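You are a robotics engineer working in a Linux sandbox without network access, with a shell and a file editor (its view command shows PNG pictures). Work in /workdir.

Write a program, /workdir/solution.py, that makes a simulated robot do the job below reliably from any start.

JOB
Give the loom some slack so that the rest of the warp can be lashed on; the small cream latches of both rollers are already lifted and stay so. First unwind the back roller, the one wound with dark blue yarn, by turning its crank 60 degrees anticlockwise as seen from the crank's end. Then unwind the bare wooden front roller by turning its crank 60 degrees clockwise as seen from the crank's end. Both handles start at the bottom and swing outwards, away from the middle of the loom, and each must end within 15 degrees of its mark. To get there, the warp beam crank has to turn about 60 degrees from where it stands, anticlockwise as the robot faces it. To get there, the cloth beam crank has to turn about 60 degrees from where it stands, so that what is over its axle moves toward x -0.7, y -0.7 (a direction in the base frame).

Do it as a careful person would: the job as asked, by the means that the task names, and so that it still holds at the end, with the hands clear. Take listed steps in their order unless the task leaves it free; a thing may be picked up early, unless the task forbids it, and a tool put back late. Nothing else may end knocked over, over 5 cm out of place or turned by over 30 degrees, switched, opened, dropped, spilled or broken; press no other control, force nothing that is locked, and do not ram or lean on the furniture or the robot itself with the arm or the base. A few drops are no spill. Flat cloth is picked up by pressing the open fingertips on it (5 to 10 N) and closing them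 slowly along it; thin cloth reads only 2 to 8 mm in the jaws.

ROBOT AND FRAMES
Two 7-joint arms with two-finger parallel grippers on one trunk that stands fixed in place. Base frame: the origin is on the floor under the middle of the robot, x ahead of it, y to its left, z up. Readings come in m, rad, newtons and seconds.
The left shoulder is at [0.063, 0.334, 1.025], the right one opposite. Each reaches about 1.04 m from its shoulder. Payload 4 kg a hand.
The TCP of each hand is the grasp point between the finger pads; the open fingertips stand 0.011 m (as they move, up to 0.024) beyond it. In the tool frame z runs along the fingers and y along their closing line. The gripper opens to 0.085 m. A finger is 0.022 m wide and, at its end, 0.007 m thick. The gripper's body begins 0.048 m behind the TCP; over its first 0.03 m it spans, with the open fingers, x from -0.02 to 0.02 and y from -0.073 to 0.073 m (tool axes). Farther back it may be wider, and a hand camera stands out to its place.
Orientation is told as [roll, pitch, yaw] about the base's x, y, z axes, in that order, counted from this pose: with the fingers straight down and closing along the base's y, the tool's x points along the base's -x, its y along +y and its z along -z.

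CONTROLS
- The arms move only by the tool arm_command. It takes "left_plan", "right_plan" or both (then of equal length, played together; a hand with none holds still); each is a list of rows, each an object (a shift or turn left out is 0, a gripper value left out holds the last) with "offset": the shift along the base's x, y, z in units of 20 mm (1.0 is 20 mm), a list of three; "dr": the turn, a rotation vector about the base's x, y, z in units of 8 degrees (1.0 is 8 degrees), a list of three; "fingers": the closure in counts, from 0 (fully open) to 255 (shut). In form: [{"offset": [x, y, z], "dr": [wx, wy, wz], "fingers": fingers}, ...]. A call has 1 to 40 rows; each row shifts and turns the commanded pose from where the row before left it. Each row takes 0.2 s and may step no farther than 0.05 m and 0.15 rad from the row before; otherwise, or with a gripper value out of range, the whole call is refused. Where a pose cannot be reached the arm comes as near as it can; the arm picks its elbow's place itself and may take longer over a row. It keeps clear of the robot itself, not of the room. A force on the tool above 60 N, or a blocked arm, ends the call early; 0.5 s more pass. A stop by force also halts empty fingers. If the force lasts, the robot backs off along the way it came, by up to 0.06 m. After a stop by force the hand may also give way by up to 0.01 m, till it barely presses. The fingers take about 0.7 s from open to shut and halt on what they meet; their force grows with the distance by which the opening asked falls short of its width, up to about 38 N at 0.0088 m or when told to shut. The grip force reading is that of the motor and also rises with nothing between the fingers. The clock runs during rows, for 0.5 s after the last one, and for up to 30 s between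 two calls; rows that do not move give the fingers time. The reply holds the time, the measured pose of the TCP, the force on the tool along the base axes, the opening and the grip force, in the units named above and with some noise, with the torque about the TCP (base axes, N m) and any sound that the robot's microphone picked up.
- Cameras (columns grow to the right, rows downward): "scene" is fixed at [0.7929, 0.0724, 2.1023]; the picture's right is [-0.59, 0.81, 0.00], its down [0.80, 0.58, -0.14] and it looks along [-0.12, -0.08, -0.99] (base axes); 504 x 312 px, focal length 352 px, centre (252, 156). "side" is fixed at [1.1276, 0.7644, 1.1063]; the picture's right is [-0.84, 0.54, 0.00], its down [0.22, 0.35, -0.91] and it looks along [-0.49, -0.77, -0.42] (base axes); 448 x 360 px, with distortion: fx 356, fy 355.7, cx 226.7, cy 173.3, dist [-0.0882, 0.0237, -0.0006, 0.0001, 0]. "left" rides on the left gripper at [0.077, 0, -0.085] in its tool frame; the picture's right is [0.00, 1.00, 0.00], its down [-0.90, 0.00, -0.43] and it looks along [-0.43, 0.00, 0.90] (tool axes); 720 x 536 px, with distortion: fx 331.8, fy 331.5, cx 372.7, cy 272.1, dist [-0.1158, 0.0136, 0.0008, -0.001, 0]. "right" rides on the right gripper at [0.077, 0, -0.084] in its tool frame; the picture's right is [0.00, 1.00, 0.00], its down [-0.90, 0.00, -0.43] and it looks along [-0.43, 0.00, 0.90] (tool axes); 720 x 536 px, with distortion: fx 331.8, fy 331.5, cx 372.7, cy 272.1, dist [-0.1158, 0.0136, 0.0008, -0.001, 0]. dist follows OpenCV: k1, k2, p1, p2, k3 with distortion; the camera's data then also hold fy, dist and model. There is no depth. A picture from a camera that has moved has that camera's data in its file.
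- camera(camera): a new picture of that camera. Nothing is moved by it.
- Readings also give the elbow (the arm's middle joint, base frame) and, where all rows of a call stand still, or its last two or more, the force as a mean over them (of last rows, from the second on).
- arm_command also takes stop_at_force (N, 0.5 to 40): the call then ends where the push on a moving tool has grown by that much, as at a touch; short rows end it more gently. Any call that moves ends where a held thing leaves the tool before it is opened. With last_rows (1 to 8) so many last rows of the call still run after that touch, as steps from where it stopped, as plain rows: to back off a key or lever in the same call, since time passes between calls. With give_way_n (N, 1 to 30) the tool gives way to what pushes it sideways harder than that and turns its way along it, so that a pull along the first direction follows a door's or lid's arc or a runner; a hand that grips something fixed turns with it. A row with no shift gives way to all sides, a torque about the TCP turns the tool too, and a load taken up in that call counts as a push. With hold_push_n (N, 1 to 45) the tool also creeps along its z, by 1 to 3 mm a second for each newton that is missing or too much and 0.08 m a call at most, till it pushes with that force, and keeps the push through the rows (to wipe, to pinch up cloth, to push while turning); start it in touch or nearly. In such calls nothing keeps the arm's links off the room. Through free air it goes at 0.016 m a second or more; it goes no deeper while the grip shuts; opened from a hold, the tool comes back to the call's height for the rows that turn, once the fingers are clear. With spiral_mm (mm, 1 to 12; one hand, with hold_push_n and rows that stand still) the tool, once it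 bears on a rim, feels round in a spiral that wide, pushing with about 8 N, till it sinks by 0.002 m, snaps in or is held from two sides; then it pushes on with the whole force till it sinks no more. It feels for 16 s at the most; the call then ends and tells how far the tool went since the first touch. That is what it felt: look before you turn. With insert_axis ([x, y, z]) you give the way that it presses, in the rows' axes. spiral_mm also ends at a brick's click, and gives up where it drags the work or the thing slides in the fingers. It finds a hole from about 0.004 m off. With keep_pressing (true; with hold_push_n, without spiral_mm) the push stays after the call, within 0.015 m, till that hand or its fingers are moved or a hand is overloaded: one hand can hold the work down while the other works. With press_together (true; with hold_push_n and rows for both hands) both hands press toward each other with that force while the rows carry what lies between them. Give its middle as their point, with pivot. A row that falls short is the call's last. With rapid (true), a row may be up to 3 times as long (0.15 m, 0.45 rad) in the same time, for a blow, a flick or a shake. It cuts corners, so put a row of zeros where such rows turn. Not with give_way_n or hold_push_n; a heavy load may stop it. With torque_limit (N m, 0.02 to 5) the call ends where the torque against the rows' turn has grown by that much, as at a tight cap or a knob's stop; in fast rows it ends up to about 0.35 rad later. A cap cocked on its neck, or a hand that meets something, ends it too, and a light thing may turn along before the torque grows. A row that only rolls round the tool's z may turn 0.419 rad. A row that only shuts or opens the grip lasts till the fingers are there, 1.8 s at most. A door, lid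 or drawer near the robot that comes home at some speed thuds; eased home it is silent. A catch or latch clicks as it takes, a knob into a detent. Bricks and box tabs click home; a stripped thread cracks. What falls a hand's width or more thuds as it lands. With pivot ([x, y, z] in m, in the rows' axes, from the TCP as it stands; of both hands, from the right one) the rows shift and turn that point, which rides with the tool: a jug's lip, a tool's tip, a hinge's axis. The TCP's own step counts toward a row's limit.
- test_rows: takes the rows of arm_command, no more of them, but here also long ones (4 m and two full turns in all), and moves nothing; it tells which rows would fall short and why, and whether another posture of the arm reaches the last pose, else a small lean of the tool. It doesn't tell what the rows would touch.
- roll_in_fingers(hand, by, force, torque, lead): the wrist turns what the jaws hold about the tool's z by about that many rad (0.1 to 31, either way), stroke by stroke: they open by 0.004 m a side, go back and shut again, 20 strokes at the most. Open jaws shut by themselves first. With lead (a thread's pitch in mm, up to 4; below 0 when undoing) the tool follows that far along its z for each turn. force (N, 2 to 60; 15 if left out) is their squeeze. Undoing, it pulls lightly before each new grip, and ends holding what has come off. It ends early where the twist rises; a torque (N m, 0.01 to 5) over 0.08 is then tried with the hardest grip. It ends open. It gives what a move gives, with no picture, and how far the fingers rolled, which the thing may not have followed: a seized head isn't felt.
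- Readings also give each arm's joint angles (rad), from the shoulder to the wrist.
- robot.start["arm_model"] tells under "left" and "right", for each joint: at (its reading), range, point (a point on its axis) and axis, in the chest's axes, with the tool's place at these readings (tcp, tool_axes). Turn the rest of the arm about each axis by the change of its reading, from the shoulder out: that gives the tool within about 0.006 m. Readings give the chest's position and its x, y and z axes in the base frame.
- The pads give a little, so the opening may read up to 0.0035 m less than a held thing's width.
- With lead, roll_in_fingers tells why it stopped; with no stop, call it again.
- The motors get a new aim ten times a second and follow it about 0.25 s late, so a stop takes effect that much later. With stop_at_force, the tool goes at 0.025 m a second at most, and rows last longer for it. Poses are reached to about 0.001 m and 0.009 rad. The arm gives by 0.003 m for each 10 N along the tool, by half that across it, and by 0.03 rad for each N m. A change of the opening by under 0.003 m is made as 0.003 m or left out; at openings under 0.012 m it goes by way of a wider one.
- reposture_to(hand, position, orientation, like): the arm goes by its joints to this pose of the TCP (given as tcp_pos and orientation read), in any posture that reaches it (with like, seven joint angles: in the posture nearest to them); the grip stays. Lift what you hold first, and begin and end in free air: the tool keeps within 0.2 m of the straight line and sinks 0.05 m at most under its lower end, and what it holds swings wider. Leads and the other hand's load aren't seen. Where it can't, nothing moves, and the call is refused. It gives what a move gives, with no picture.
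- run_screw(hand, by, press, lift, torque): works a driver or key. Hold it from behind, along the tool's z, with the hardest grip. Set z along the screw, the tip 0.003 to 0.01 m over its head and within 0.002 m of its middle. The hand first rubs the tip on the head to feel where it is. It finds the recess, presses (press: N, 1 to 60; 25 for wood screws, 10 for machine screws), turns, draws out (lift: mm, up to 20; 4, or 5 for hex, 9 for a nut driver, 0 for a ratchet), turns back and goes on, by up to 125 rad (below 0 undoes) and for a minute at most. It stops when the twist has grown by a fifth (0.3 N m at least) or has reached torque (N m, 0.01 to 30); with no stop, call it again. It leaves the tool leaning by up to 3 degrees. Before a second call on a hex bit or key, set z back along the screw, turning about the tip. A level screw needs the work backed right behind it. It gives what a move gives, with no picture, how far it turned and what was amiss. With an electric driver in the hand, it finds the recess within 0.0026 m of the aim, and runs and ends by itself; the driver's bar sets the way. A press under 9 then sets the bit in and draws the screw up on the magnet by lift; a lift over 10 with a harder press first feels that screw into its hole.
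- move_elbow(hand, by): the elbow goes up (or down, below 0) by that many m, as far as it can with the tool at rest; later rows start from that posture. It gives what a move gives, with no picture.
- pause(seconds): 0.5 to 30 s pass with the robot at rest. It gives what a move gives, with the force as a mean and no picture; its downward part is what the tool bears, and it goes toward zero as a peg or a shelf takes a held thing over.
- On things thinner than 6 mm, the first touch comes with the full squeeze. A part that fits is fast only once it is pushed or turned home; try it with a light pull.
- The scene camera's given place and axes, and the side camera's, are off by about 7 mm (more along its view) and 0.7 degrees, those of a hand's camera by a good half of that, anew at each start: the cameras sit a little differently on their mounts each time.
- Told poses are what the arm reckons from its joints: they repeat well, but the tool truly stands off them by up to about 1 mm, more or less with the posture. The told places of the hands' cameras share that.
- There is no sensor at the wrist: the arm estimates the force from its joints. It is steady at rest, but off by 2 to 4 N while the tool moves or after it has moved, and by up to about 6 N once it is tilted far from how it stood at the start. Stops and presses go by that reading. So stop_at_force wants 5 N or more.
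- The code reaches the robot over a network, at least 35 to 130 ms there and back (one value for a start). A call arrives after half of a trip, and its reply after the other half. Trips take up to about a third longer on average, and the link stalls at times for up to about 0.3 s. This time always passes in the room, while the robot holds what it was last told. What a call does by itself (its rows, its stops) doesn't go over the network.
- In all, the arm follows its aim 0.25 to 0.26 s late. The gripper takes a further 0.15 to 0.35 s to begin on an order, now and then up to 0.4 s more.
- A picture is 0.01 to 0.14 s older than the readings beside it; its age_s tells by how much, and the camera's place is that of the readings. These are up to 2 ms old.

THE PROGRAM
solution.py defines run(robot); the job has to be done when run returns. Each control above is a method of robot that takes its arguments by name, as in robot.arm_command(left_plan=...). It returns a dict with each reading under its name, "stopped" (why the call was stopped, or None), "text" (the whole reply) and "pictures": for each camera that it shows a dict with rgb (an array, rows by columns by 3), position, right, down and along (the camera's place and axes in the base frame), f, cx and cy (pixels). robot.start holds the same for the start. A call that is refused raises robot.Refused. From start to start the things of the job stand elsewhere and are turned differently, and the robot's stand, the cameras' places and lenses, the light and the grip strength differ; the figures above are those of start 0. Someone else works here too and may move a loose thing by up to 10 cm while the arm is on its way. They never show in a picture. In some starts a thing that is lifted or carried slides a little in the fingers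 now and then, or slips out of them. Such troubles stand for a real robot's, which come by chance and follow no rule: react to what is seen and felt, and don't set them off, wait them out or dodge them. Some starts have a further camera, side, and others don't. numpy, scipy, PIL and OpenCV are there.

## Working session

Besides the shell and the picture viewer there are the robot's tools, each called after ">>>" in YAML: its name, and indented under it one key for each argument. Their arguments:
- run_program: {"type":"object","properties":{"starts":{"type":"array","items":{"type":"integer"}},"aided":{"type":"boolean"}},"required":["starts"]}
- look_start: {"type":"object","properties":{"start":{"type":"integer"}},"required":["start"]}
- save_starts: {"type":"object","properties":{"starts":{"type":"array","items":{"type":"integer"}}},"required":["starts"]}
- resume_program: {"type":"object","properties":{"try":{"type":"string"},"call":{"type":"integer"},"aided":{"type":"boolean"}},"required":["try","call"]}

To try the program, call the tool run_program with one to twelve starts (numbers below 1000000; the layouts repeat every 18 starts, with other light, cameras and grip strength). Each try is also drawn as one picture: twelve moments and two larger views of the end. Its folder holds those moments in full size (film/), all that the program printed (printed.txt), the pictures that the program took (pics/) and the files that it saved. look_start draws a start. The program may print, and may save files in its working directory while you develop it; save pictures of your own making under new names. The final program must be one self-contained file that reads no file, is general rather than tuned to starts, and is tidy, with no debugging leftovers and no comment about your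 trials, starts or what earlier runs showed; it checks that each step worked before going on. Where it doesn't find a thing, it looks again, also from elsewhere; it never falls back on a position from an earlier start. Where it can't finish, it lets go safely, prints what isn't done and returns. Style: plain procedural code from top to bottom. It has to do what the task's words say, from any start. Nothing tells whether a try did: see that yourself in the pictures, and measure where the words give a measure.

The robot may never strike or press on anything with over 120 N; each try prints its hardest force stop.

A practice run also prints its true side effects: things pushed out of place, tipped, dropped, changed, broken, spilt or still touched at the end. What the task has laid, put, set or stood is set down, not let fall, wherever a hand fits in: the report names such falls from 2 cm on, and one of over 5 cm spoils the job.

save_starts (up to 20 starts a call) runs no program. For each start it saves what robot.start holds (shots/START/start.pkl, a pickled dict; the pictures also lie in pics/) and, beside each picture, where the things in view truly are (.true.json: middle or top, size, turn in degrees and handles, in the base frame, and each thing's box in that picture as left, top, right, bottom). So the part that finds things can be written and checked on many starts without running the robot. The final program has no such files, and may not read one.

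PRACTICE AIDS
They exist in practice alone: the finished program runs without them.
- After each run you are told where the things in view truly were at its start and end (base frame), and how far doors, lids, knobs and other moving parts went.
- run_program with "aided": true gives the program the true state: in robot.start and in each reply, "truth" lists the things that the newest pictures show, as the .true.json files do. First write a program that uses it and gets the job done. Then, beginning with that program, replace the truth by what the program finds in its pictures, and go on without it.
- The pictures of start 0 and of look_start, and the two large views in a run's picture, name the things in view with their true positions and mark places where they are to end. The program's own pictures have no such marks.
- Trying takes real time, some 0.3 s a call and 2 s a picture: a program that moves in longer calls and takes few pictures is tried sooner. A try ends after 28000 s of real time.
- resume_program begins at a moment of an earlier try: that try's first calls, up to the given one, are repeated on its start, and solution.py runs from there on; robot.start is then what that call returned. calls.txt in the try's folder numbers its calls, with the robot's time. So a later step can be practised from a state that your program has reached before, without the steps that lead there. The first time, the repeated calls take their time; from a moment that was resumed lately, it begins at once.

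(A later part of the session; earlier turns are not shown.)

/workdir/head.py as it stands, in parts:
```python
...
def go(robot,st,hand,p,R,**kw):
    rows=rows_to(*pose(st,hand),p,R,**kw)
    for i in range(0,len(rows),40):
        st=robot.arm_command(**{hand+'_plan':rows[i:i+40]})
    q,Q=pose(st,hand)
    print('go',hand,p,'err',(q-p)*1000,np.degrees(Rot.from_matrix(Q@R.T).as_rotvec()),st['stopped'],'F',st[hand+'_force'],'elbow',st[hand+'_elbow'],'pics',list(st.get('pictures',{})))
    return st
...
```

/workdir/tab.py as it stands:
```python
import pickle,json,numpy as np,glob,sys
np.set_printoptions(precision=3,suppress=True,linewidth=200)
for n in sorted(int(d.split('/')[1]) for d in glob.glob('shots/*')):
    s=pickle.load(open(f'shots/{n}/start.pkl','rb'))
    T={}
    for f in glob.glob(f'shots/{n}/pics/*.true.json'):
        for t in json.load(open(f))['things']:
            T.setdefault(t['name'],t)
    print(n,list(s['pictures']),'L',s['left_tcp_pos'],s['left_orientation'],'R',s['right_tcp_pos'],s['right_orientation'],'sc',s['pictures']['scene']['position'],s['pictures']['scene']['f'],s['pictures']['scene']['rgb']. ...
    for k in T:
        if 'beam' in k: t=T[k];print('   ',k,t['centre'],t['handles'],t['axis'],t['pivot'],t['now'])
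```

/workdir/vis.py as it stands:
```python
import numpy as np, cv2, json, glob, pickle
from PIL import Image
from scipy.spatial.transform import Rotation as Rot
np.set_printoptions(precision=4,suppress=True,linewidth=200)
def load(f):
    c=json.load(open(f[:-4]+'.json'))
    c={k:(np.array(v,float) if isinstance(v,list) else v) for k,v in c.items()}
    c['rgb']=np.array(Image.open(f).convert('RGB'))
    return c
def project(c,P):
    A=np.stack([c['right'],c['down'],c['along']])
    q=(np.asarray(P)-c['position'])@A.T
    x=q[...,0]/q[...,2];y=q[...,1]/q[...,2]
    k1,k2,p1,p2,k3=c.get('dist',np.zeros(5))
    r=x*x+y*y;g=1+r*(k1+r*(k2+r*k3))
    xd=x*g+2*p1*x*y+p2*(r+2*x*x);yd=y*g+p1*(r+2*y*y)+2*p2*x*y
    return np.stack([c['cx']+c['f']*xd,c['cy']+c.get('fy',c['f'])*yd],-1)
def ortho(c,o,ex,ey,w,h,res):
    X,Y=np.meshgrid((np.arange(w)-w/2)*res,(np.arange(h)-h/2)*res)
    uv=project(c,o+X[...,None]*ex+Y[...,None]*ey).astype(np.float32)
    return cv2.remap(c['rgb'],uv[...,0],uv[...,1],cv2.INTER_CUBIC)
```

```bash
cd /workdir; for r in 1 9; do head -18 runs/003_start$r/printed.txt | cut -c1-170; done
```

```text
go left [0.3494 0.5395 1.02  ] err [-0.5 -0.3 -0.2] [ 0.1144 -0.1148  0.0001] None F [0.2, 0.0, 0.5] elbow [0.1221, 0.3511, 1.4408] pics []
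go right [ 0.5202 -0.4492  1.02  ] err [0.  0.1 0.5] [ 0.0001 -0.0573 -0.    ] None F [1.9, 0.2, 0.4] elbow [0.2599, -0.2809, 1.3919] pics []
go left [0.428 0.175 1.   ] err [0.  1.6 0.5] [ 0.0001  0.0825 -0.1146] None F [-1.3, -2.5, -1.7] elbow [0.1, 0.0067, 1.2921] pics []
go left [0.4072 0.1415 0.8429] err [ 0.2912  0.6546 -1.0158] [-0.0299 -0.2485  0.4312] None F [-0.6, -0.5, -0.5] elbow [0.051, -0.08, 1.121] pics []
go left [0.428 0.175 0.751] err [ 0.  -0.3 -0.5] [ 0.2659 -0.0405 -0.0857] None F [-0.6, -2.6, 0.1] elbow [0.093, -0.0868, 1.0681] pics []
grip tcp ang -0.7 r 24.2 u 0.0 F uvz [ 0.6 -2.5 -0.1] M -0.18 w 0.0185 25.8 true -0.5 None
cmd 10 tcp ang -10.9 r 24.2 u -0.2 F uvz [ 1.3 -0.1  0. ] M 0.12 w 0.0185 25.4 true -10.6 None
cmd 20 tcp ang -20.9 r 24.4 u -0.2 F uvz [ 1.1 -0.9 -0.4] M -0.08 w 0.0185 25.5 true -20.7 None
cmd 30 tcp ang -30.3 r 24.2 u -0.2 F uvz [1.1 1.4 0. ] M -0.02 w 0.0185 26.1 true -30.5 None
cmd 40 tcp ang -40.0 r 24.3 u -0.3 F uvz [ 1.1  0.7 -0.6] M 0.03 w 0.0185 25.6 true -40.6 None
cmd 50 tcp ang -50.3 r 24.3 u -0.4 F uvz [1.  0.2 0.4] M -0.09 w 0.0185 25.0 true -50.4 None
cmd 60 tcp ang -60.1 r 24.1 u -0.5 F uvz [ 0.9 -0.9  2.2] M -0.15 w 0.0185 25.9 true -60.2 None
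open tcp ang -60.1 r 24.1 u -0.4 F uvz [ 0.6 -0.3  0.4] M -0.12 w 0.0488 0.0 true -60.2 None
go left [0.4075 0.2165 0.8383] err [-0.2562  0.3268  0.0944] [-0.3028  0.133   0.125 ] None F [-0.8, -2.2, 1.4] elbow [0.3679, 0.1549, 1.252] pics []
out tcp ang 146.6 r 75.9 u 20.8 F uvz [ 0.8 -2.2  1.4] M -0.56 w 0.0488 0.0 true -60.2 None
go left [0.4488 0.175  0.8932] err [-0.3378 -1.5    -0.0769] [ 0.5644 -0.0873  0.0155] None F [-0.4, -0.1, 0.7] elbow [0.238, -0.0001, 1.2149] pics []
go left [0.4488 0.2249 0.8821] err [0.2622 0.9563 0.5953] [-0.5605 -0.0742 -0.1197] None F [0.3, -0.2, 1.1] elbow [0.334, 0.1118, 1.2581] pics []
go left [0.428 0.175 1.   ] err [-0.1 -0.1 -0.5] [ 0.     -0.0894  0.0573] None F [-0.4, -0.1, -0.7] elbow [0.1131, -0.012, 1.265] pics []
go left [0.5295 0.5108 1.02  ] err [ 0.  -0.4  0. ] [ 0.     -0.1146  0.    ] None F [0.4, -0.9, 1.1] elbow [0.2792, 0.327, 1.3839] pics []
go right [ 0.458  -0.0397  1.02  ] err [-0.3 -0.4  0.3] [0.1146 0.     0.    ] None F [-0.8, 0.8, 0.4] elbow [0.236, -0.252, 1.3989] pics []
go right [ 0.3906 -0.0726  1.    ] err [-0.0858  0.1858  1.2   ] [-0.0289 -0.4232 -0.3752] None F [-1.7, -0.4, 0.1] elbow [0.1591, -0.25, 1.426] pics []
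go right [ 0.3522 -0.0815  0.8429] err [-0.4282  0.1402 -0.0158] [0.3526 0.174  0.2469] None F [-0.2, -0.1, 0.8] elbow [0.1251, -0.182, 1.4139] pics []
go right [ 0.3906 -0.0726  0.751 ] err [ 0.2142 -0.2142 -0.2   ] [-0.3812  0.0579  0.1683] None F [0.0, -0.2, 0.0] elbow [0.1528, -0.0461, 1.3209] pics []
grip tcp ang -0.0 r 24.2 u -0.3 F uvz [ 0.  -0.3  1. ] M -0.1 w 0.0185 22.8 true -0.1 None
cmd 10 tcp ang -10.5 r 24.1 u -0.4 F uvz [ 1.7 -2.1  0.3] M -0.37 w 0.0185 23.7 true -10.7 None
cmd 20 tcp ang -20.3 r 24.0 u -0.2 F uvz [ 3.1 -1.3  0.9] M -0.23 w 0.0185 23.4 true -20.4 None
cmd 30 tcp ang -29.8 r 24.1 u 0.2 F uvz [2.3 1.3 0.7] M -0.07 w 0.0185 23.2 true -30.3 None
cmd 40 tcp ang -40.4 r 23.8 u -0.2 F uvz [ 0.8 -1.5  3.5] M -0.34 w 0.0185 24.0 true -40.3 None
cmd 50 tcp ang -50.4 r 23.9 u -0.0 F uvz [ 0.8 -1.  -1.8] M -0.13 w 0.0185 23.4 true -50.4 None
cmd 60 tcp ang -60.0 r 23.8 u -0.2 F uvz [ 1.7 -0.4 -1. ] M -0.13 w 0.0185 23.8 true -60.4 None
open tcp ang -60.3 r 23.8 u -0.2 F uvz [ 1.3 -0.1 -1. ] M -0.09 w 0.0489 0.0 true -60.4 None
go right [ 0.406  -0.0281  0.838 ] err [-0.5443 -0.9816 -0.139 ] [ 0.0692  0.0914 -0.    ] None F [0.1, -1.4, -2.0] elbow [0.3529, -0.089, 1.207] pics []
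out tcp ang 146.7 r 75.2 u 20.2 F uvz [-1.1 -0.9 -2. ] M -0.08 w 0.0489 0.1 true -60.4 None
go right [ 0.4053 -0.0873  0.8932] err [1.3797 0.7203 0.4231] [-0.3451 -0.3463  0.1947] None F [-0.5, -0.4, 0.3] elbow [0.2789, -0.317, 1.3839] pics []
go right [ 0.4406 -0.052   0.8821] err [-0.2359 -0.0952 -0.4047] [ 0.2108  0.0152 -0.1475] None F [-0.2, -1.5, -0.1] elbow [0.3771, -0.2171, 1.278] pics []
go right [ 0.3906 -0.0726  1.    ] err [-0.5858 -0.9142  0.1   ] [-0.0206  0.1376 -0.2874] None F [-2.5, 1.2, 0.5] elbow [0.1901, -0.2741, 1.4209] pics []
```

View /workdir/runs/003_start9/film.png

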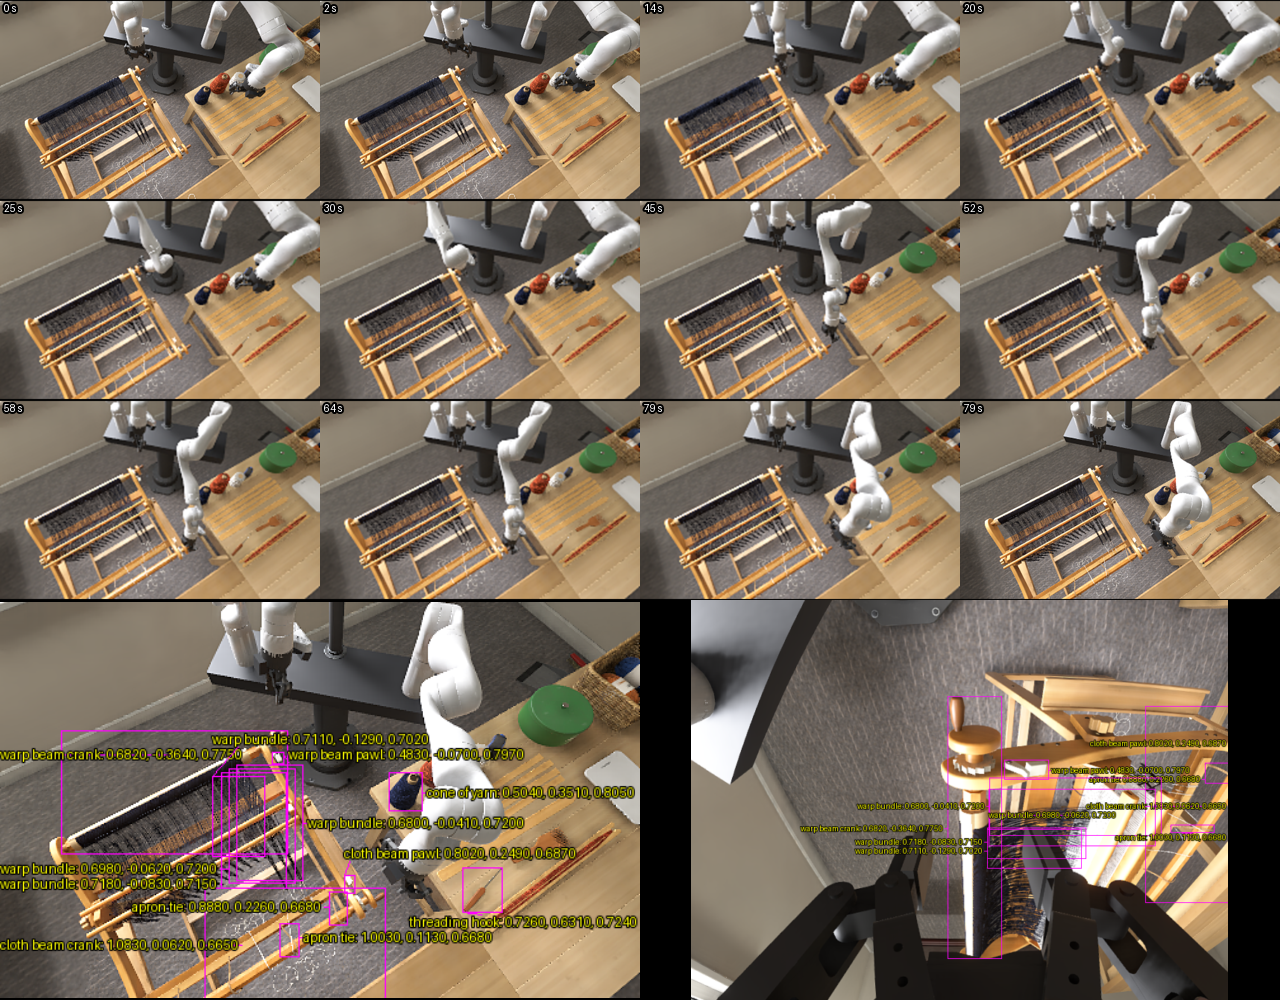

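```bash
cd /workdir; cat >> vis.py <<'E'
UP=np.array([0,0,1.])
def true_loom(n):
    T={}
    for f in glob.glob(f'shots/{n}/pics/*.true.json'):
        for t in json.load(open(f))['things']: T.setdefault(t['name'],t)
    t=T['warp beam crank']; u=-np.array(t['axis'],float);u/=np.linalg.norm(u)
    o=np.array(t['handles'][0])-0.024*u; o[2]=0
    return o,u,np.cross(-UP,u)
def start(n): return pickle.load(open(f'shots/{n}/start.pkl','rb'))
E
python3 - <<'E'
from vis import *
out=[]
for z in (0.775,0.68):
    ims=[]
    for n in range(18):
        o,u,v=true_loom(n)
        c=start(n)['pictures']['scene']
        im=ortho(c,o-0.25*u+0.35*v+z*UP,v,-u,800,880,0.00125).astype(float)
        im[im.sum(2)==0]=np.nan
        ims.append(im)
    im=np.nan_to_num(np.nanmedian(ims,0)).astype(np.uint8).copy()
    for k in range(0,880,80):
        cv2.line(im,(0,k),(800,k),(0,255,255),1) ; cv2.putText(im,'%.0f'%((0.25+(k-440)*0.00125)*1000),(0,k),0,0.5,(255,0,0),1)
    for k in range(40,800,80):
        cv2.line(im,(k,0),(k,880),(0,255,255),1); cv2.putText(im,'%.0f'%((0.35+(k-400)*0.00125)*1000),(k,870),0,0.5,(255,0,0),1)
    out.append(im)
Image.fromarray(np.hstack(out)).save('m0.png')
fs=sorted(glob.glob('runs/003_start9/pics/0[1-9]*.png'))+sorted(glob.glob('runs/003_start1/pics/0[1-9]*.png'))
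fs=[f for f in sorted(glob.glob('runs/003_start9/pics/*.png')) if '000' not in f.split('/')[-1] and 'scene' not in f]
print(fs)
W=Image.new('RGB',(420*4,313*3))
for j,f in enumerate(fs):
    W.paste(Image.open(f).resize((420,313)),((j%4)*420,(j//4)*313))
W.save('m1.png')
E
```

```text
['runs/003_start9/pics/010_right.png', 'runs/003_start9/pics/013_right.png', 'runs/003_start9/pics/023_right.png', 'runs/003_start9/pics/027_right.png', 'runs/003_start9/pics/029_right.png', 'runs/003_start9/pics/032_right.png', 'runs/003_start9/pics/041_left.png', 'runs/003_start9/pics/044_left.png', 'runs/003_start9/pics/054_left.png', 'runs/003_start9/pics/058_left.png', 'runs/003_start9/pics/060_left.png', 'runs/003_start9/pics/063_left.png']
```

View /workdir/m0.png

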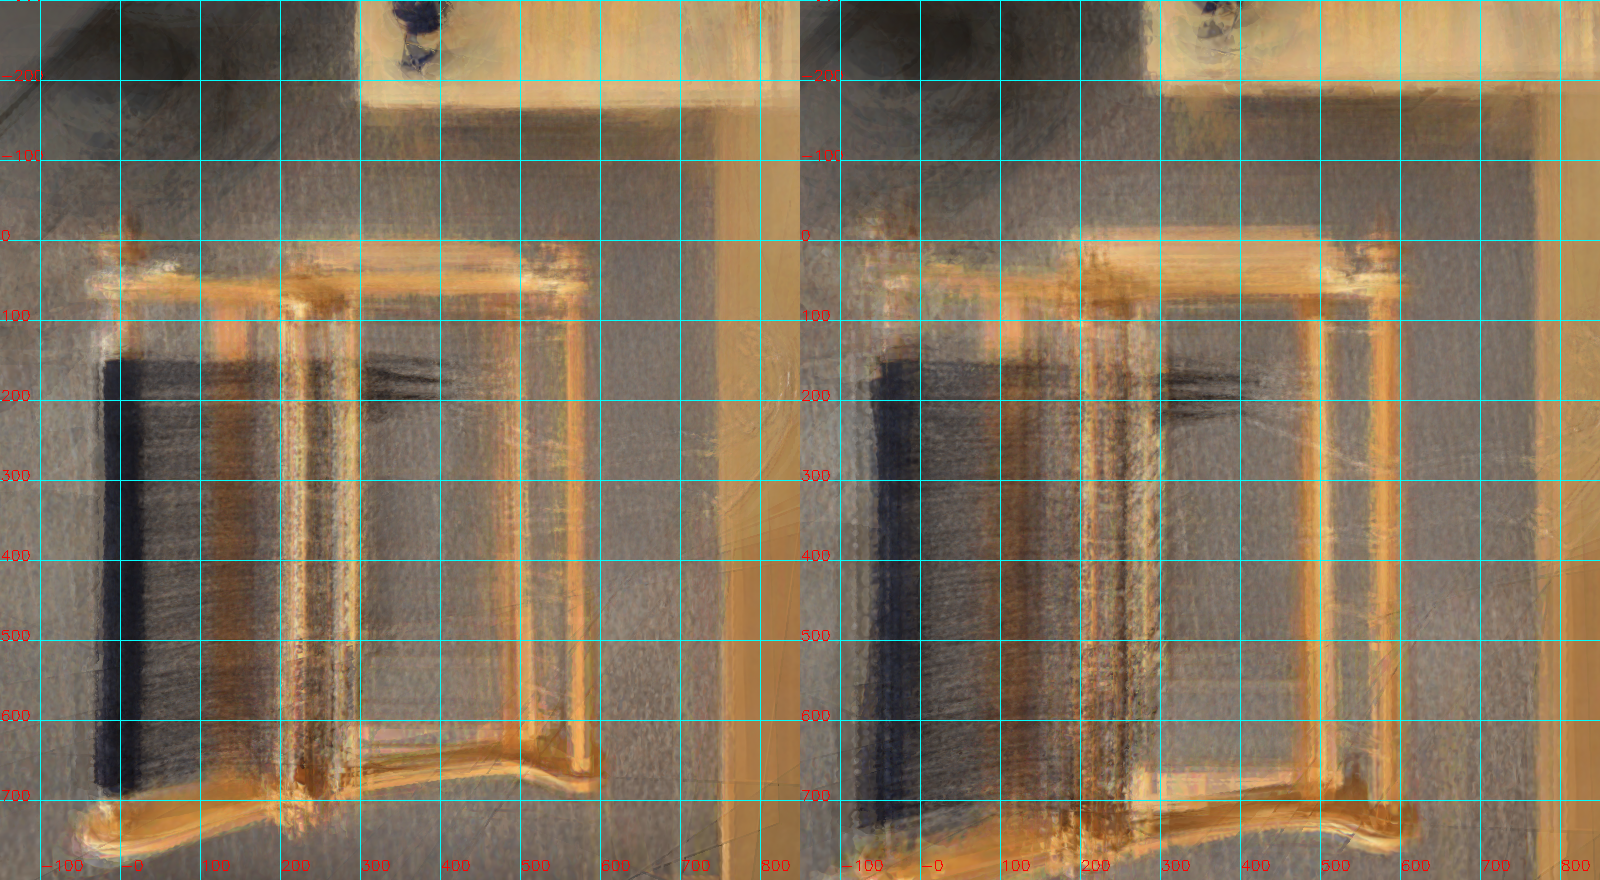

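View /workdir/m1.png

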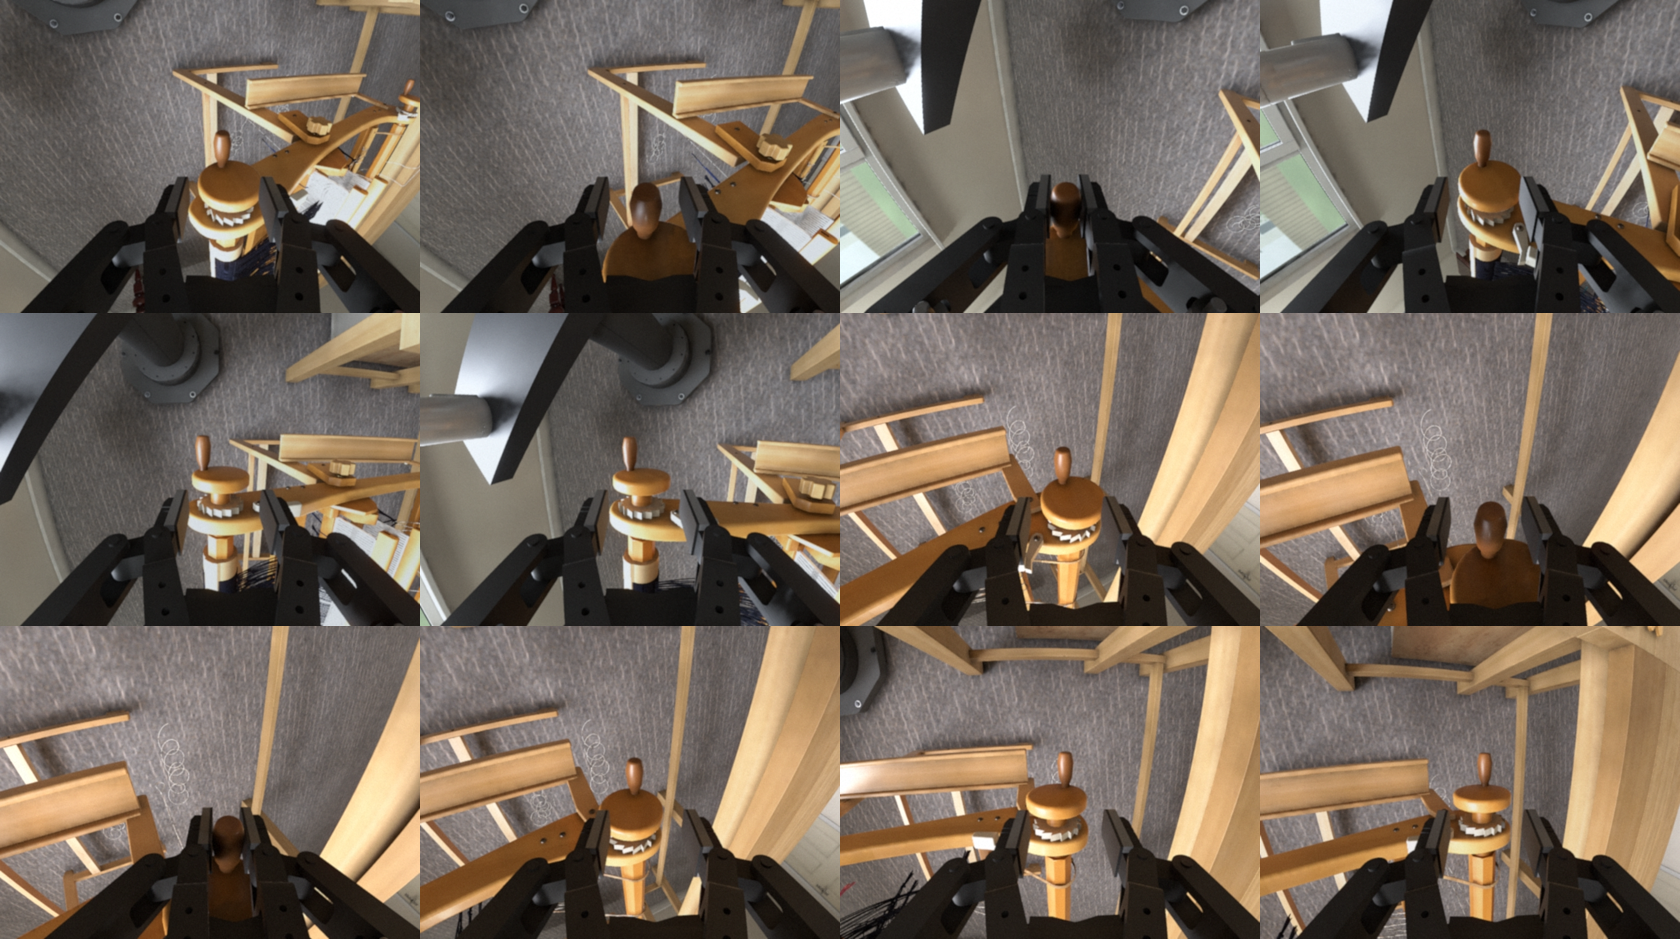

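>>> save_starts:
  starts: [18,19,20,21,22,23,24,25,26,27,28,29,30,31,32,33,34,35,36,37]

```text
shots/18: start.pkl, pics/000_scene.true.json, pics/000_right.true.json, pics/000_left.true.json, pics/000_side.true.json
shots/19: start.pkl, pics/000_scene.true.json, pics/000_right.true.json, pics/000_left.true.json, pics/000_side.true.json
shots/20: start.pkl, pics/000_scene.true.json, pics/000_right.true.json, pics/000_left.true.json, pics/000_side.true.json
shots/21: start.pkl, pics/000_scene.true.json, pics/000_right.true.json, pics/000_left.true.json, pics/000_side.true.json
shots/22: start.pkl, pics/000_scene.true.json, pics/000_right.true.json, pics/000_left.true.json, pics/000_side.true.json
shots/23: start.pkl, pics/000_scene.true.json, pics/000_right.true.json, pics/000_left.true.json, pics/000_side.true.json
shots/24: start.pkl, pics/000_scene.true.json, pics/000_right.true.json, pics/000_left.true.json, pics/000_side.true.json
shots/25: start.pkl, pics/000_scene.true.json, pics/000_right.true.json, pics/000_left.true.json, pics/000_side.true.json
shots/26: start.pkl, pics/000_scene.true.json, pics/000_right.true.json, pics/000_left.true.json, pics/000_side.true.json
shots/27: start.pkl, pics/000_scene.true.json, pics/000_right.true.json, pics/000_left.true.json, pics/000_side.true.json
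shots/28: start.pkl, pics/000_scene.true.json, pics/000_right.true.json, pics/000_left.true.json, pics/000_side.true.json
shots/29: start.pkl, pics/000_scene.true.json, pics/000_right.true.json, pics/000_left.true.json, pics/000_side.true.json
shots/30: start.pkl, pics/000_scene.true.json, pics/000_right.true.json, pics/000_left.true.json, pics/000_side.true.json
shots/31: start.pkl, pics/000_scene.true.json, pics/000_right.true.json, pics/000_left.true.json, pics/000_side.true.json
shots/32: start.pkl, pics/000_scene.true.json, pics/000_right.true.json, pics/000_left.true.json, pics/000_side.true.json
shots/33: start.pkl, pics/000_scene.true.json, pics/000_right.true.json, pics/000_left.true.json, pics/000_side.true.json
shots/34: start.pkl, pics/000_scene.true.json, pics/000_right.true.json, pics/000_left.true.json, pics/000_side.true.json
shots/35: start.pkl, pics/000_scene.true.json, pics/000_right.true.json, pics/000_left.true.json, pics/000_side.true.json
shots/36: start.pkl, pics/000_scene.true.json, pics/000_right.true.json, pics/000_left.true.json, pics/000_side.true.json
shots/37: start.pkl, pics/000_scene.true.json, pics/000_right.true.json, pics/000_left.true.json, pics/000_side.true.json
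```

>>> save_starts:
  starts: [38,39,40,41,42,43,44,45,46,47,48,49,50,51,52,53,54,55,56,57]

```text
shots/38: start.pkl, pics/000_scene.true.json, pics/000_right.true.json, pics/000_left.true.json, pics/000_side.true.json
shots/39: start.pkl, pics/000_scene.true.json, pics/000_right.true.json, pics/000_left.true.json, pics/000_side.true.json
shots/40: start.pkl, pics/000_scene.true.json, pics/000_right.true.json, pics/000_left.true.json, pics/000_side.true.json
shots/41: start.pkl, pics/000_scene.true.json, pics/000_right.true.json, pics/000_left.true.json, pics/000_side.true.json
shots/42: start.pkl, pics/000_scene.true.json, pics/000_right.true.json, pics/000_left.true.json, pics/000_side.true.json
shots/43: start.pkl, pics/000_scene.true.json, pics/000_right.true.json, pics/000_left.true.json, pics/000_side.true.json
shots/44: start.pkl, pics/000_scene.true.json, pics/000_right.true.json, pics/000_left.true.json, pics/000_side.true.json
shots/45: start.pkl, pics/000_scene.true.json, pics/000_right.true.json, pics/000_left.true.json, pics/000_side.true.json
shots/46: start.pkl, pics/000_scene.true.json, pics/000_right.true.json, pics/000_left.true.json, pics/000_side.true.json
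shots/47: start.pkl, pics/000_scene.true.json, pics/000_right.true.json, pics/000_left.true.json, pics/000_side.true.json
shots/48: start.pkl, pics/000_scene.true.json, pics/000_right.true.json, pics/000_left.true.json, pics/000_side.true.json
shots/49: start.pkl, pics/000_scene.true.json, pics/000_right.true.json, pics/000_left.true.json, pics/000_side.true.json
shots/50: start.pkl, pics/000_scene.true.json, pics/000_right.true.json, pics/000_left.true.json, pics/000_side.true.json
shots/51: start.pkl, pics/000_scene.true.json, pics/000_right.true.json, pics/000_left.true.json, pics/000_side.true.json
shots/52: start.pkl, pics/000_scene.true.json, pics/000_right.true.json, pics/000_left.true.json, pics/000_side.true.json
shots/53: start.pkl, pics/000_scene.true.json, pics/000_right.true.json, pics/000_left.true.json, pics/000_side.true.json
shots/54: start.pkl, pics/000_scene.true.json, pics/000_right.true.json, pics/000_left.true.json, pics/000_side.true.json
shots/55: start.pkl, pics/000_scene.true.json, pics/000_right.true.json, pics/000_left.true.json, pics/000_side.true.json
shots/56: start.pkl, pics/000_scene.true.json, pics/000_right.true.json, pics/000_left.true.json, pics/000_side.true.json
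shots/57: start.pkl, pics/000_scene.true.json, pics/000_right.true.json, pics/000_left.true.json, pics/000_side.true.json
```

>>> save_starts:
  starts: [58,59,60,61,62,63,64,65,66,67,68,69,70,71,72,73,74,75,76,77]

```text
shots/58: start.pkl, pics/000_scene.true.json, pics/000_right.true.json, pics/000_left.true.json, pics/000_side.true.json
shots/59: start.pkl, pics/000_scene.true.json, pics/000_right.true.json, pics/000_left.true.json, pics/000_side.true.json
shots/60: start.pkl, pics/000_scene.true.json, pics/000_right.true.json, pics/000_left.true.json, pics/000_side.true.json
shots/61: start.pkl, pics/000_scene.true.json, pics/000_right.true.json, pics/000_left.true.json, pics/000_side.true.json
shots/62: start.pkl, pics/000_scene.true.json, pics/000_right.true.json, pics/000_left.true.json, pics/000_side.true.json
shots/63: start.pkl, pics/000_scene.true.json, pics/000_right.true.json, pics/000_left.true.json, pics/000_side.true.json
shots/64: start.pkl, pics/000_scene.true.json, pics/000_right.true.json, pics/000_left.true.json, pics/000_side.true.json
shots/65: start.pkl, pics/000_scene.true.json, pics/000_right.true.json, pics/000_left.true.json, pics/000_side.true.json
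shots/66: start.pkl, pics/000_scene.true.json, pics/000_right.true.json, pics/000_left.true.json, pics/000_side.true.json
shots/67: start.pkl, pics/000_scene.true.json, pics/000_right.true.json, pics/000_left.true.json, pics/000_side.true.json
shots/68: start.pkl, pics/000_scene.true.json, pics/000_right.true.json, pics/000_left.true.json, pics/000_side.true.json
shots/69: start.pkl, pics/000_scene.true.json, pics/000_right.true.json, pics/000_left.true.json, pics/000_side.true.json
shots/70: start.pkl, pics/000_scene.true.json, pics/000_right.true.json, pics/000_left.true.json, pics/000_side.true.json
shots/71: start.pkl, pics/000_scene.true.json, pics/000_right.true.json, pics/000_left.true.json, pics/000_side.true.json
shots/72: start.pkl, pics/000_scene.true.json, pics/000_right.true.json, pics/000_left.true.json, pics/000_side.true.json
shots/73: start.pkl, pics/000_scene.true.json, pics/000_right.true.json, pics/000_left.true.json, pics/000_side.true.json
shots/74: start.pkl, pics/000_scene.true.json, pics/000_right.true.json, pics/000_left.true.json, pics/000_side.true.json
shots/75: start.pkl, pics/000_scene.true.json, pics/000_right.true.json, pics/000_left.true.json, pics/000_side.true.json
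shots/76: start.pkl, pics/000_scene.true.json, pics/000_right.true.json, pics/000_left.true.json, pics/000_side.true.json
shots/77: start.pkl, pics/000_scene.true.json, pics/000_right.true.json, pics/000_left.true.json, pics/000_side.true.json
```

```bash
cd /workdir; python3 tab.py | grep "warp beam crank" | sort | uniq -c | cut -c1-110; python3 - <<'E'
from vis import *
from scipy.ndimage import map_coordinates
V,Z=np.meshgrid(np.arange(-0.1,0.7,0.001),np.arange(0.9,0.5,-0.001))
res=[]
for aa in (np.linspace(0.25,0.6,6),[0.0625]):
    acc=0;cnt=0
    for n in range(78):
        o,u,v=true_loom(n)
        s=start(n)
        for cam in ('scene','side'):
          if cam not in s['pictures'] or (cam=='side' and len(aa)>1): continue
          c=s['pictures'][cam]
          for a in aa:
            uv=project(c,o-a*u+V[...,None]*v+Z[...,None]*UP).astype(np.float32)
            im=cv2.remap(c['rgb'],uv[...,0],uv[...,1],cv2.INTER_LINEAR).astype(np.float32)
            acc=acc+im;cnt=cnt+(im.sum(2,keepdims=True)>0)
    im=cv2.resize((acc/np.maximum(cnt,1)).astype(np.uint8),None,fx=1.5,fy=1.5)
    for k in range(0,400,50):
        cv2.line(im,(0,int(k*1.5)),(1200,int(k*1.5)),(0,255,255),1) ; cv2.putText(im,'%d'%(900-k),(0,int(k*1.5)),0,0.5,(255,0,0),1)
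    for k in range(0,800,50):
        cv2.line(im,(int(k*1.5),0),(int(k*1.5),600),(0,255,255),1); cv2.putText(im,'%d'%(k-100),(int(k*1.5),590),0,0.5,(255,0,0),1)
    res.append(im)
Image.fromarray(np.vstack(res)).save('m0.png')
E
```

```text
     13     warp beam crank [0.541, -0.293, 0.775] [[0.251, -0.004, 0.751]] [0.71, -0.71, 0.0] [0.548, -0.301,
      4     warp beam crank [0.682, -0.364, 0.775] [[0.392, -0.074, 0.751]] [0.71, -0.71, 0.0] [0.689, -0.371,
     42     warp beam crank [0.682, -0.435, 0.775] [[0.392, -0.145, 0.751]] [0.71, -0.71, 0.0] [0.689, -0.442,
      5     warp beam crank [0.79, 0.225, 0.775] [[0.38, 0.225, 0.751]] [1.0, 0.0, 0.0] [0.8, 0.225, 0.775] -0
     14     warp beam crank [0.84, 0.175, 0.775] [[0.43, 0.175, 0.751]] [1.0, 0.0, 0.0] [0.85, 0.175, 0.775] -
```

View /workdir/m0.png

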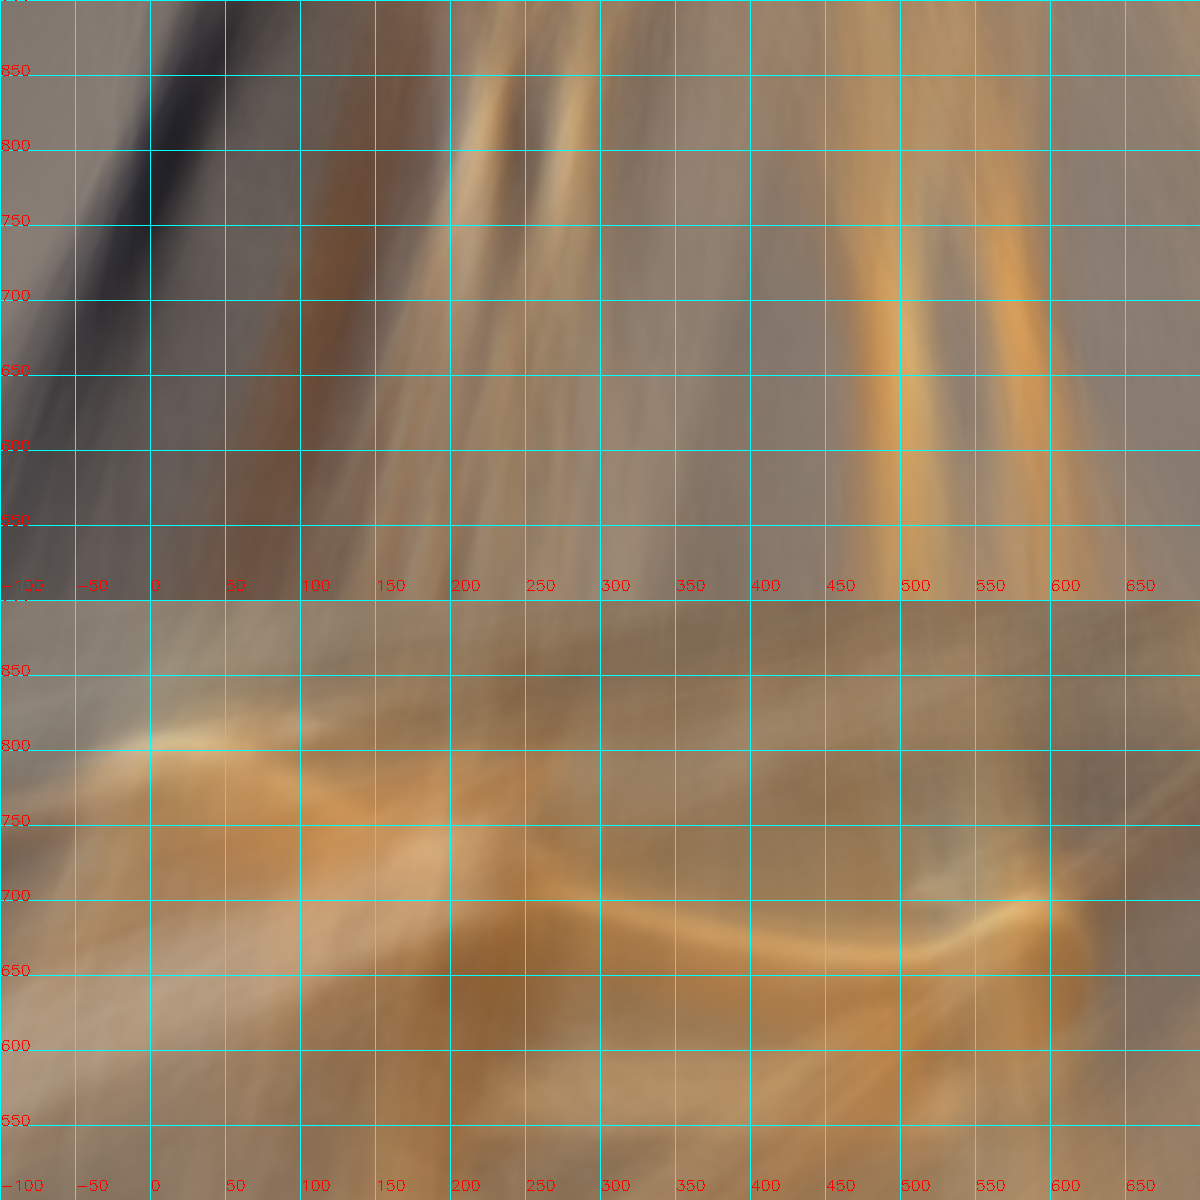

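```bash
cd /workdir; cat > coarse.py <<'E'
from vis import *
AXLES=[(0.0,0.775),(0.585,0.665)]
def tone(pic):
    rgb=cv2.GaussianBlur(pic['rgb'].astype(np.float32),(0,0),1.0)+12
    return np.log(rgb[...,0]/rgb[...,2])+0.6*np.log(rgb.mean(2))
def loom_pairs():
    """rows: in, along, height of a lighter point, then in, along of a darker one"""
    pairs=[]
    for a in np.linspace(0.17,0.66,10):
        pairs+=[(a,-0.045,a,0.0,0.775),(a,0.045,a,0.0,0.775),(a,0.22,a,0.18,0.80),(a,0.277,a,0.32,0.80)]
        pairs+=[(a,v,a,v+s,0.665) for v in (0.5,0.585) for s in (-0.042,0.042)]
    for v,z in ((0.0,0.775),(0.05,0.775),(0.1,0.75),(0.15,0.735),(0.33,0.665),(0.38,0.665),(0.43,0.665),(0.545,0.665)):
        pairs+=[(0.062,v,0.10,v,z),(0.062,v,-0.03 if v<0.2 else -0.07,v,z),(0.73,v,0.69,v,z),(0.73,v,0.78,v,z)]
    for v,z in AXLES:
        pairs+=[(0.008,v+s,-0.03,v+1.5*s,z) for s in (-0.022,0.022)]*2
    pairs+=[(0.12,0,0.17,0,0.775)]*3
    return np.array(pairs)
def find_loom(pic,ret=False):
    cell,pad=0.01,100
    xs,ys=np.arange(-pad,100+pad)*cell,np.arange(-100-pad,100+pad)*cell
    X,Y=np.meshgrid(xs,ys,indexing='ij')
    pairs=loom_pairs(); t=tone(pic); maps={}
    for z in set(pairs[:,4]):
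        uv=project(pic,np.stack([X,Y,np.full_like(X,z)],-1)).astype(np.float32)
        maps[z]=cv2.remap(t,uv[...,0],uv[...,1],cv2.INTER_LINEAR,borderValue=np.nan)
    best=(-1,);S=[]
    for yaw in np.radians(np.arange(-180,180,2)):
        axes=np.array([[np.cos(yaw),np.sin(yaw)],[-np.sin(yaw),np.cos(yaw)]])
        score=0
        for pr in pairs:
            (i,j),(k,l)=np.rint(pr[:4].reshape(2,2)@axes/cell).astype(int)+pad
            m=maps[pr[4]]
            d=np.clip(m[i:i+100,j:j+200]-m[k:k+100,l:l+200],-0.4,0.4)
            d[np.isnan(d)]=0
            score=score+d
        score=score/0.4/len(pairs)
        S.append(score)
        i,j=np.unravel_index(score.argmax(),score.shape)
        if score[i,j]>best[0]: best=(score[i,j],xs[i+pad],ys[j+pad],yaw)
    return best,np.array(S)
if __name__=='__main__':
    import time
    for n in range(78):
        o,u,v=true_loom(n);t0=time.time()
        (s,x,y,yaw),S=find_loom(start(n)['pictures']['scene'])
        d=np.array([x,y,0])-o; dy=np.degrees(yaw-np.arctan2(-u[1],-u[0]))
        e=d+0.585*(np.array([-np.sin(yaw),np.cos(yaw),0])-v)
        k,i,j=np.unravel_index(S.argmax(),S.shape)
        S[max(k-5,0):k+6,max(i-6,0):i+7,max(j-6,0):j+7]=-1
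        print(n,'%.2f 2nd %.2f  du %.0f dv %.0f dyaw %.0f cloth du %.0f dv %.0f t %.1f'%(s,S.max(),1000*d@u,1000*d@v,dy,1000*e@u,1000*e@v,time.time()-t0))
E
python3 coarse.py
```

```text
0 0.94 2nd 0.61  du 1 dv 16 dyaw -1 cloth du -10 dv 16 t 0.6
1 0.62 2nd 0.49  du 4 dv -5 dyaw 0 cloth du 4 dv -5 t 0.6
2 0.87 2nd 0.57  du 13 dv -26 dyaw 1 cloth du 24 dv -26 t 0.6
3 0.72 2nd 0.55  du 14 dv 5 dyaw 0 cloth du 14 dv 5 t 0.6
4 0.84 2nd 0.52  du -6 dv -5 dyaw 1 cloth du 4 dv -5 t 0.6
5 0.68 2nd 0.57  du 34 dv 5 dyaw 0 cloth du 34 dv 5 t 0.6
6 0.63 2nd 0.54  du 22 dv 9 dyaw 1 cloth du 32 dv 9 t 0.6
7 0.83 2nd 0.58  du 15 dv -12 dyaw 1 cloth du 25 dv -12 t 0.6
8 0.89 2nd 0.58  du 8 dv -5 dyaw -1 cloth du -2 dv -5 t 0.6
9 0.85 2nd 0.52  du 14 dv 16 dyaw 1 cloth du 24 dv 15 t 0.6
10 0.85 2nd 0.54  du -6 dv -5 dyaw 1 cloth du 4 dv -5 t 0.6
11 0.73 2nd 0.58  du -6 dv 9 dyaw 1 cloth du 4 dv 9 t 0.6
12 0.73 2nd 0.61  du -29 dv 16 dyaw 1 cloth du -19 dv 16 t 0.6
13 0.67 2nd 0.55  du -6 dv -19 dyaw 1 cloth du 4 dv -19 t 0.6
14 0.87 2nd 0.54  du -6 dv -5 dyaw 1 cloth du 4 dv -5 t 0.6
15 0.89 2nd 0.56  du -6 dv -5 dyaw 1 cloth du 4 dv -5 t 0.6
16 0.79 2nd 0.58  du -6 dv 5 dyaw 0 cloth du -6 dv 5 t 0.6
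17 0.84 2nd 0.51  du -1 dv 2 dyaw 1 cloth du 9 dv 2 t 0.6
18 0.73 2nd 0.57  du 8 dv -5 dyaw 1 cloth du 18 dv -5 t 0.6
19 0.56 2nd 0.43  du 14 dv -5 dyaw 0 cloth du 14 dv -5 t 0.6
20 0.87 2nd 0.58  du -8 dv -5 dyaw 1 cloth du 2 dv -5 t 0.6
21 0.95 2nd 0.60  du 14 dv -5 dyaw 0 cloth du 14 dv -5 t 0.6
22 0.84 2nd 0.53  du -13 dv 2 dyaw 1 cloth du -3 dv 2 t 0.6
23 0.65 2nd 0.51  du 14 dv 5 dyaw 0 cloth du 14 dv 5 t 0.6
24 0.68 2nd 0.51  du 8 dv -5 dyaw 1 cloth du 18 dv -5 t 0.6
25 0.93 2nd 0.62  du -6 dv 23 dyaw -1 cloth du -17 dv 23 t 0.6
26 0.93 2nd 0.57  du 15 dv 2 dyaw -1 cloth du 5 dv 2 t 0.6
27 0.94 2nd 0.64  du 14 dv 1 dyaw 1 cloth du 24 dv 1 t 0.6
28 0.68 2nd 0.47  du -6 dv 9 dyaw 1 cloth du 4 dv 9 t 0.6
29 0.96 2nd 0.67  du 1 dv -12 dyaw 1 cloth du 11 dv -12 t 0.6
30 0.80 2nd 0.62  du -1 dv -12 dyaw 1 cloth du 9 dv -12 t 0.6
31 0.80 2nd 0.58  du -6 dv -5 dyaw 1 cloth du 4 dv -5 t 0.6
32 0.87 2nd 0.59  du 8 dv 9 dyaw -1 cloth du -2 dv 9 t 0.6
33 0.68 2nd 0.42  du -6 dv 9 dyaw 1 cloth du 4 dv 9 t 0.6
34 0.67 2nd 0.53  du 4 dv -5 dyaw 0 cloth du 4 dv -5 t 0.6
35 0.67 2nd 0.61  du 13 dv 2 dyaw 1 cloth du 24 dv 2 t 0.6
36 0.81 2nd 0.55  du -6 dv -5 dyaw 1 cloth du 4 dv -5 t 0.6
37 0.65 2nd 0.51  du 4 dv -15 dyaw 0 cloth du 4 dv -15 t 0.6
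38 0.85 2nd 0.60  du -1 dv -26 dyaw 1 cloth du 9 dv -26 t 0.6
39 0.83 2nd 0.56  du 14 dv -5 dyaw 2 cloth du 34 dv -5 t 0.6
40 0.79 2nd 0.56  du 8 dv -5 dyaw 1 cloth du 18 dv -5 t 0.6
41 0.69 2nd 0.55  du 4 dv -25 dyaw 2 cloth du 24 dv -25 t 0.6
42 0.79 2nd 0.55  du -21 dv 9 dyaw 1 cloth du -10 dv 9 t 0.6
43 0.88 2nd 0.51  du 1 dv -12 dyaw 1 cloth du 11 dv -12 t 0.6
44 0.64 2nd 0.55  du -6 dv -19 dyaw 1 cloth du 4 dv -19 t 0.6
45 0.88 2nd 0.58  du -0 dv 16 dyaw 1 cloth du 10 dv 15 t 0.6
46 0.87 2nd 0.57  du 8 dv -5 dyaw 1 cloth du 18 dv -5 t 0.6
47 0.82 2nd 0.65  du 1 dv 16 dyaw -1 cloth du -10 dv 16 t 0.6
48 0.89 2nd 0.59  du 6 dv -5 dyaw 1 cloth du 17 dv -5 t 0.6
49 0.88 2nd 0.59  du -13 dv 16 dyaw 1 cloth du -3 dv 16 t 0.6
50 0.89 2nd 0.70  du -6 dv -5 dyaw 1 cloth du 4 dv -5 t 0.6
51 0.91 2nd 0.60  du 15 dv 30 dyaw -1 cloth du 5 dv 30 t 0.6
52 0.93 2nd 0.62  du 4 dv 5 dyaw 0 cloth du 4 dv 5 t 0.6
53 0.64 2nd 0.60  du 70 dv 16 dyaw -1 cloth du 60 dv 16 t 0.6
54 0.56 2nd 0.44  du 8 dv 9 dyaw -1 cloth du -2 dv 9 t 0.6
55 0.69 2nd 0.59  du 4 dv -5 dyaw 0 cloth du 4 dv -5 t 0.6
56 0.89 2nd 0.62  du -8 dv -19 dyaw 1 cloth du 2 dv -19 t 0.6
57 0.65 2nd 0.51  du 4 dv -5 dyaw 0 cloth du 4 dv -5 t 0.6
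58 0.93 2nd 0.60  du -6 dv -5 dyaw -1 cloth du -17 dv -5 t 0.6
59 0.91 2nd 0.59  du 4 dv 5 dyaw 0 cloth du 4 dv 5 t 0.6
60 0.85 2nd 0.67  du -6 dv -5 dyaw 1 cloth du 4 dv -5 t 0.6
61 0.64 2nd 0.54  du 1 dv -12 dyaw 1 cloth du 11 dv -12 t 0.6
62 0.70 2nd 0.53  du 15 dv 2 dyaw 1 cloth du 25 dv 2 t 0.6
63 0.85 2nd 0.61  du -14 dv -13 dyaw 1 cloth du -4 dv -13 t 0.6
64 0.90 2nd 0.58  du 1 dv -12 dyaw 1 cloth du 11 dv -12 t 0.6
65 0.56 2nd 0.53  du 1 dv -12 dyaw 1 cloth du 11 dv -12 t 0.6
66 0.77 2nd 0.57  du -22 dv 9 dyaw -1 cloth du -32 dv 9 t 0.6
67 0.80 2nd 0.53  du -6 dv 9 dyaw 1 cloth du 4 dv 9 t 0.6
68 0.70 2nd 0.55  du -6 dv 9 dyaw 1 cloth du 4 dv 9 t 0.6
69 0.58 2nd 0.44  du -6 dv -19 dyaw 1 cloth du 4 dv -19 t 0.7
70 0.72 2nd 0.59  du 4 dv -5 dyaw 0 cloth du 4 dv -5 t 0.6
71 0.93 2nd 0.59  du 20 dv 9 dyaw -1 cloth du 10 dv 9 t 0.6
72 0.93 2nd 0.62  du 8 dv -5 dyaw 1 cloth du 18 dv -5 t 0.6
73 0.58 2nd 0.50  du 4 dv -5 dyaw 0 cloth du 4 dv -5 t 0.6
74 0.89 2nd 0.61  du -8 dv 9 dyaw -1 cloth du -18 dv 9 t 0.6
75 0.85 2nd 0.62  du 24 dv 5 dyaw 0 cloth du 24 dv 5 t 0.6
76 0.83 2nd 0.54  du -6 dv 9 dyaw 1 cloth du 4 dv 9 t 0.6
77 0.73 2nd 0.58  du 4 dv -5 dyaw 0 cloth du 4 dv -5 t 0.6
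```

```bash
cd /workdir; python3 - <<'E'
from PIL import Image
W=Image.new('RGB',(1512,624))
for j,i in enumerate([53,65,35,19,54,73]):
    W.paste(Image.open(f'shots/{i}/pics/000_scene.png'),((j%3)*504,(j//3)*312))
W.save('m0.png')
E
```

```text
(no output)
```

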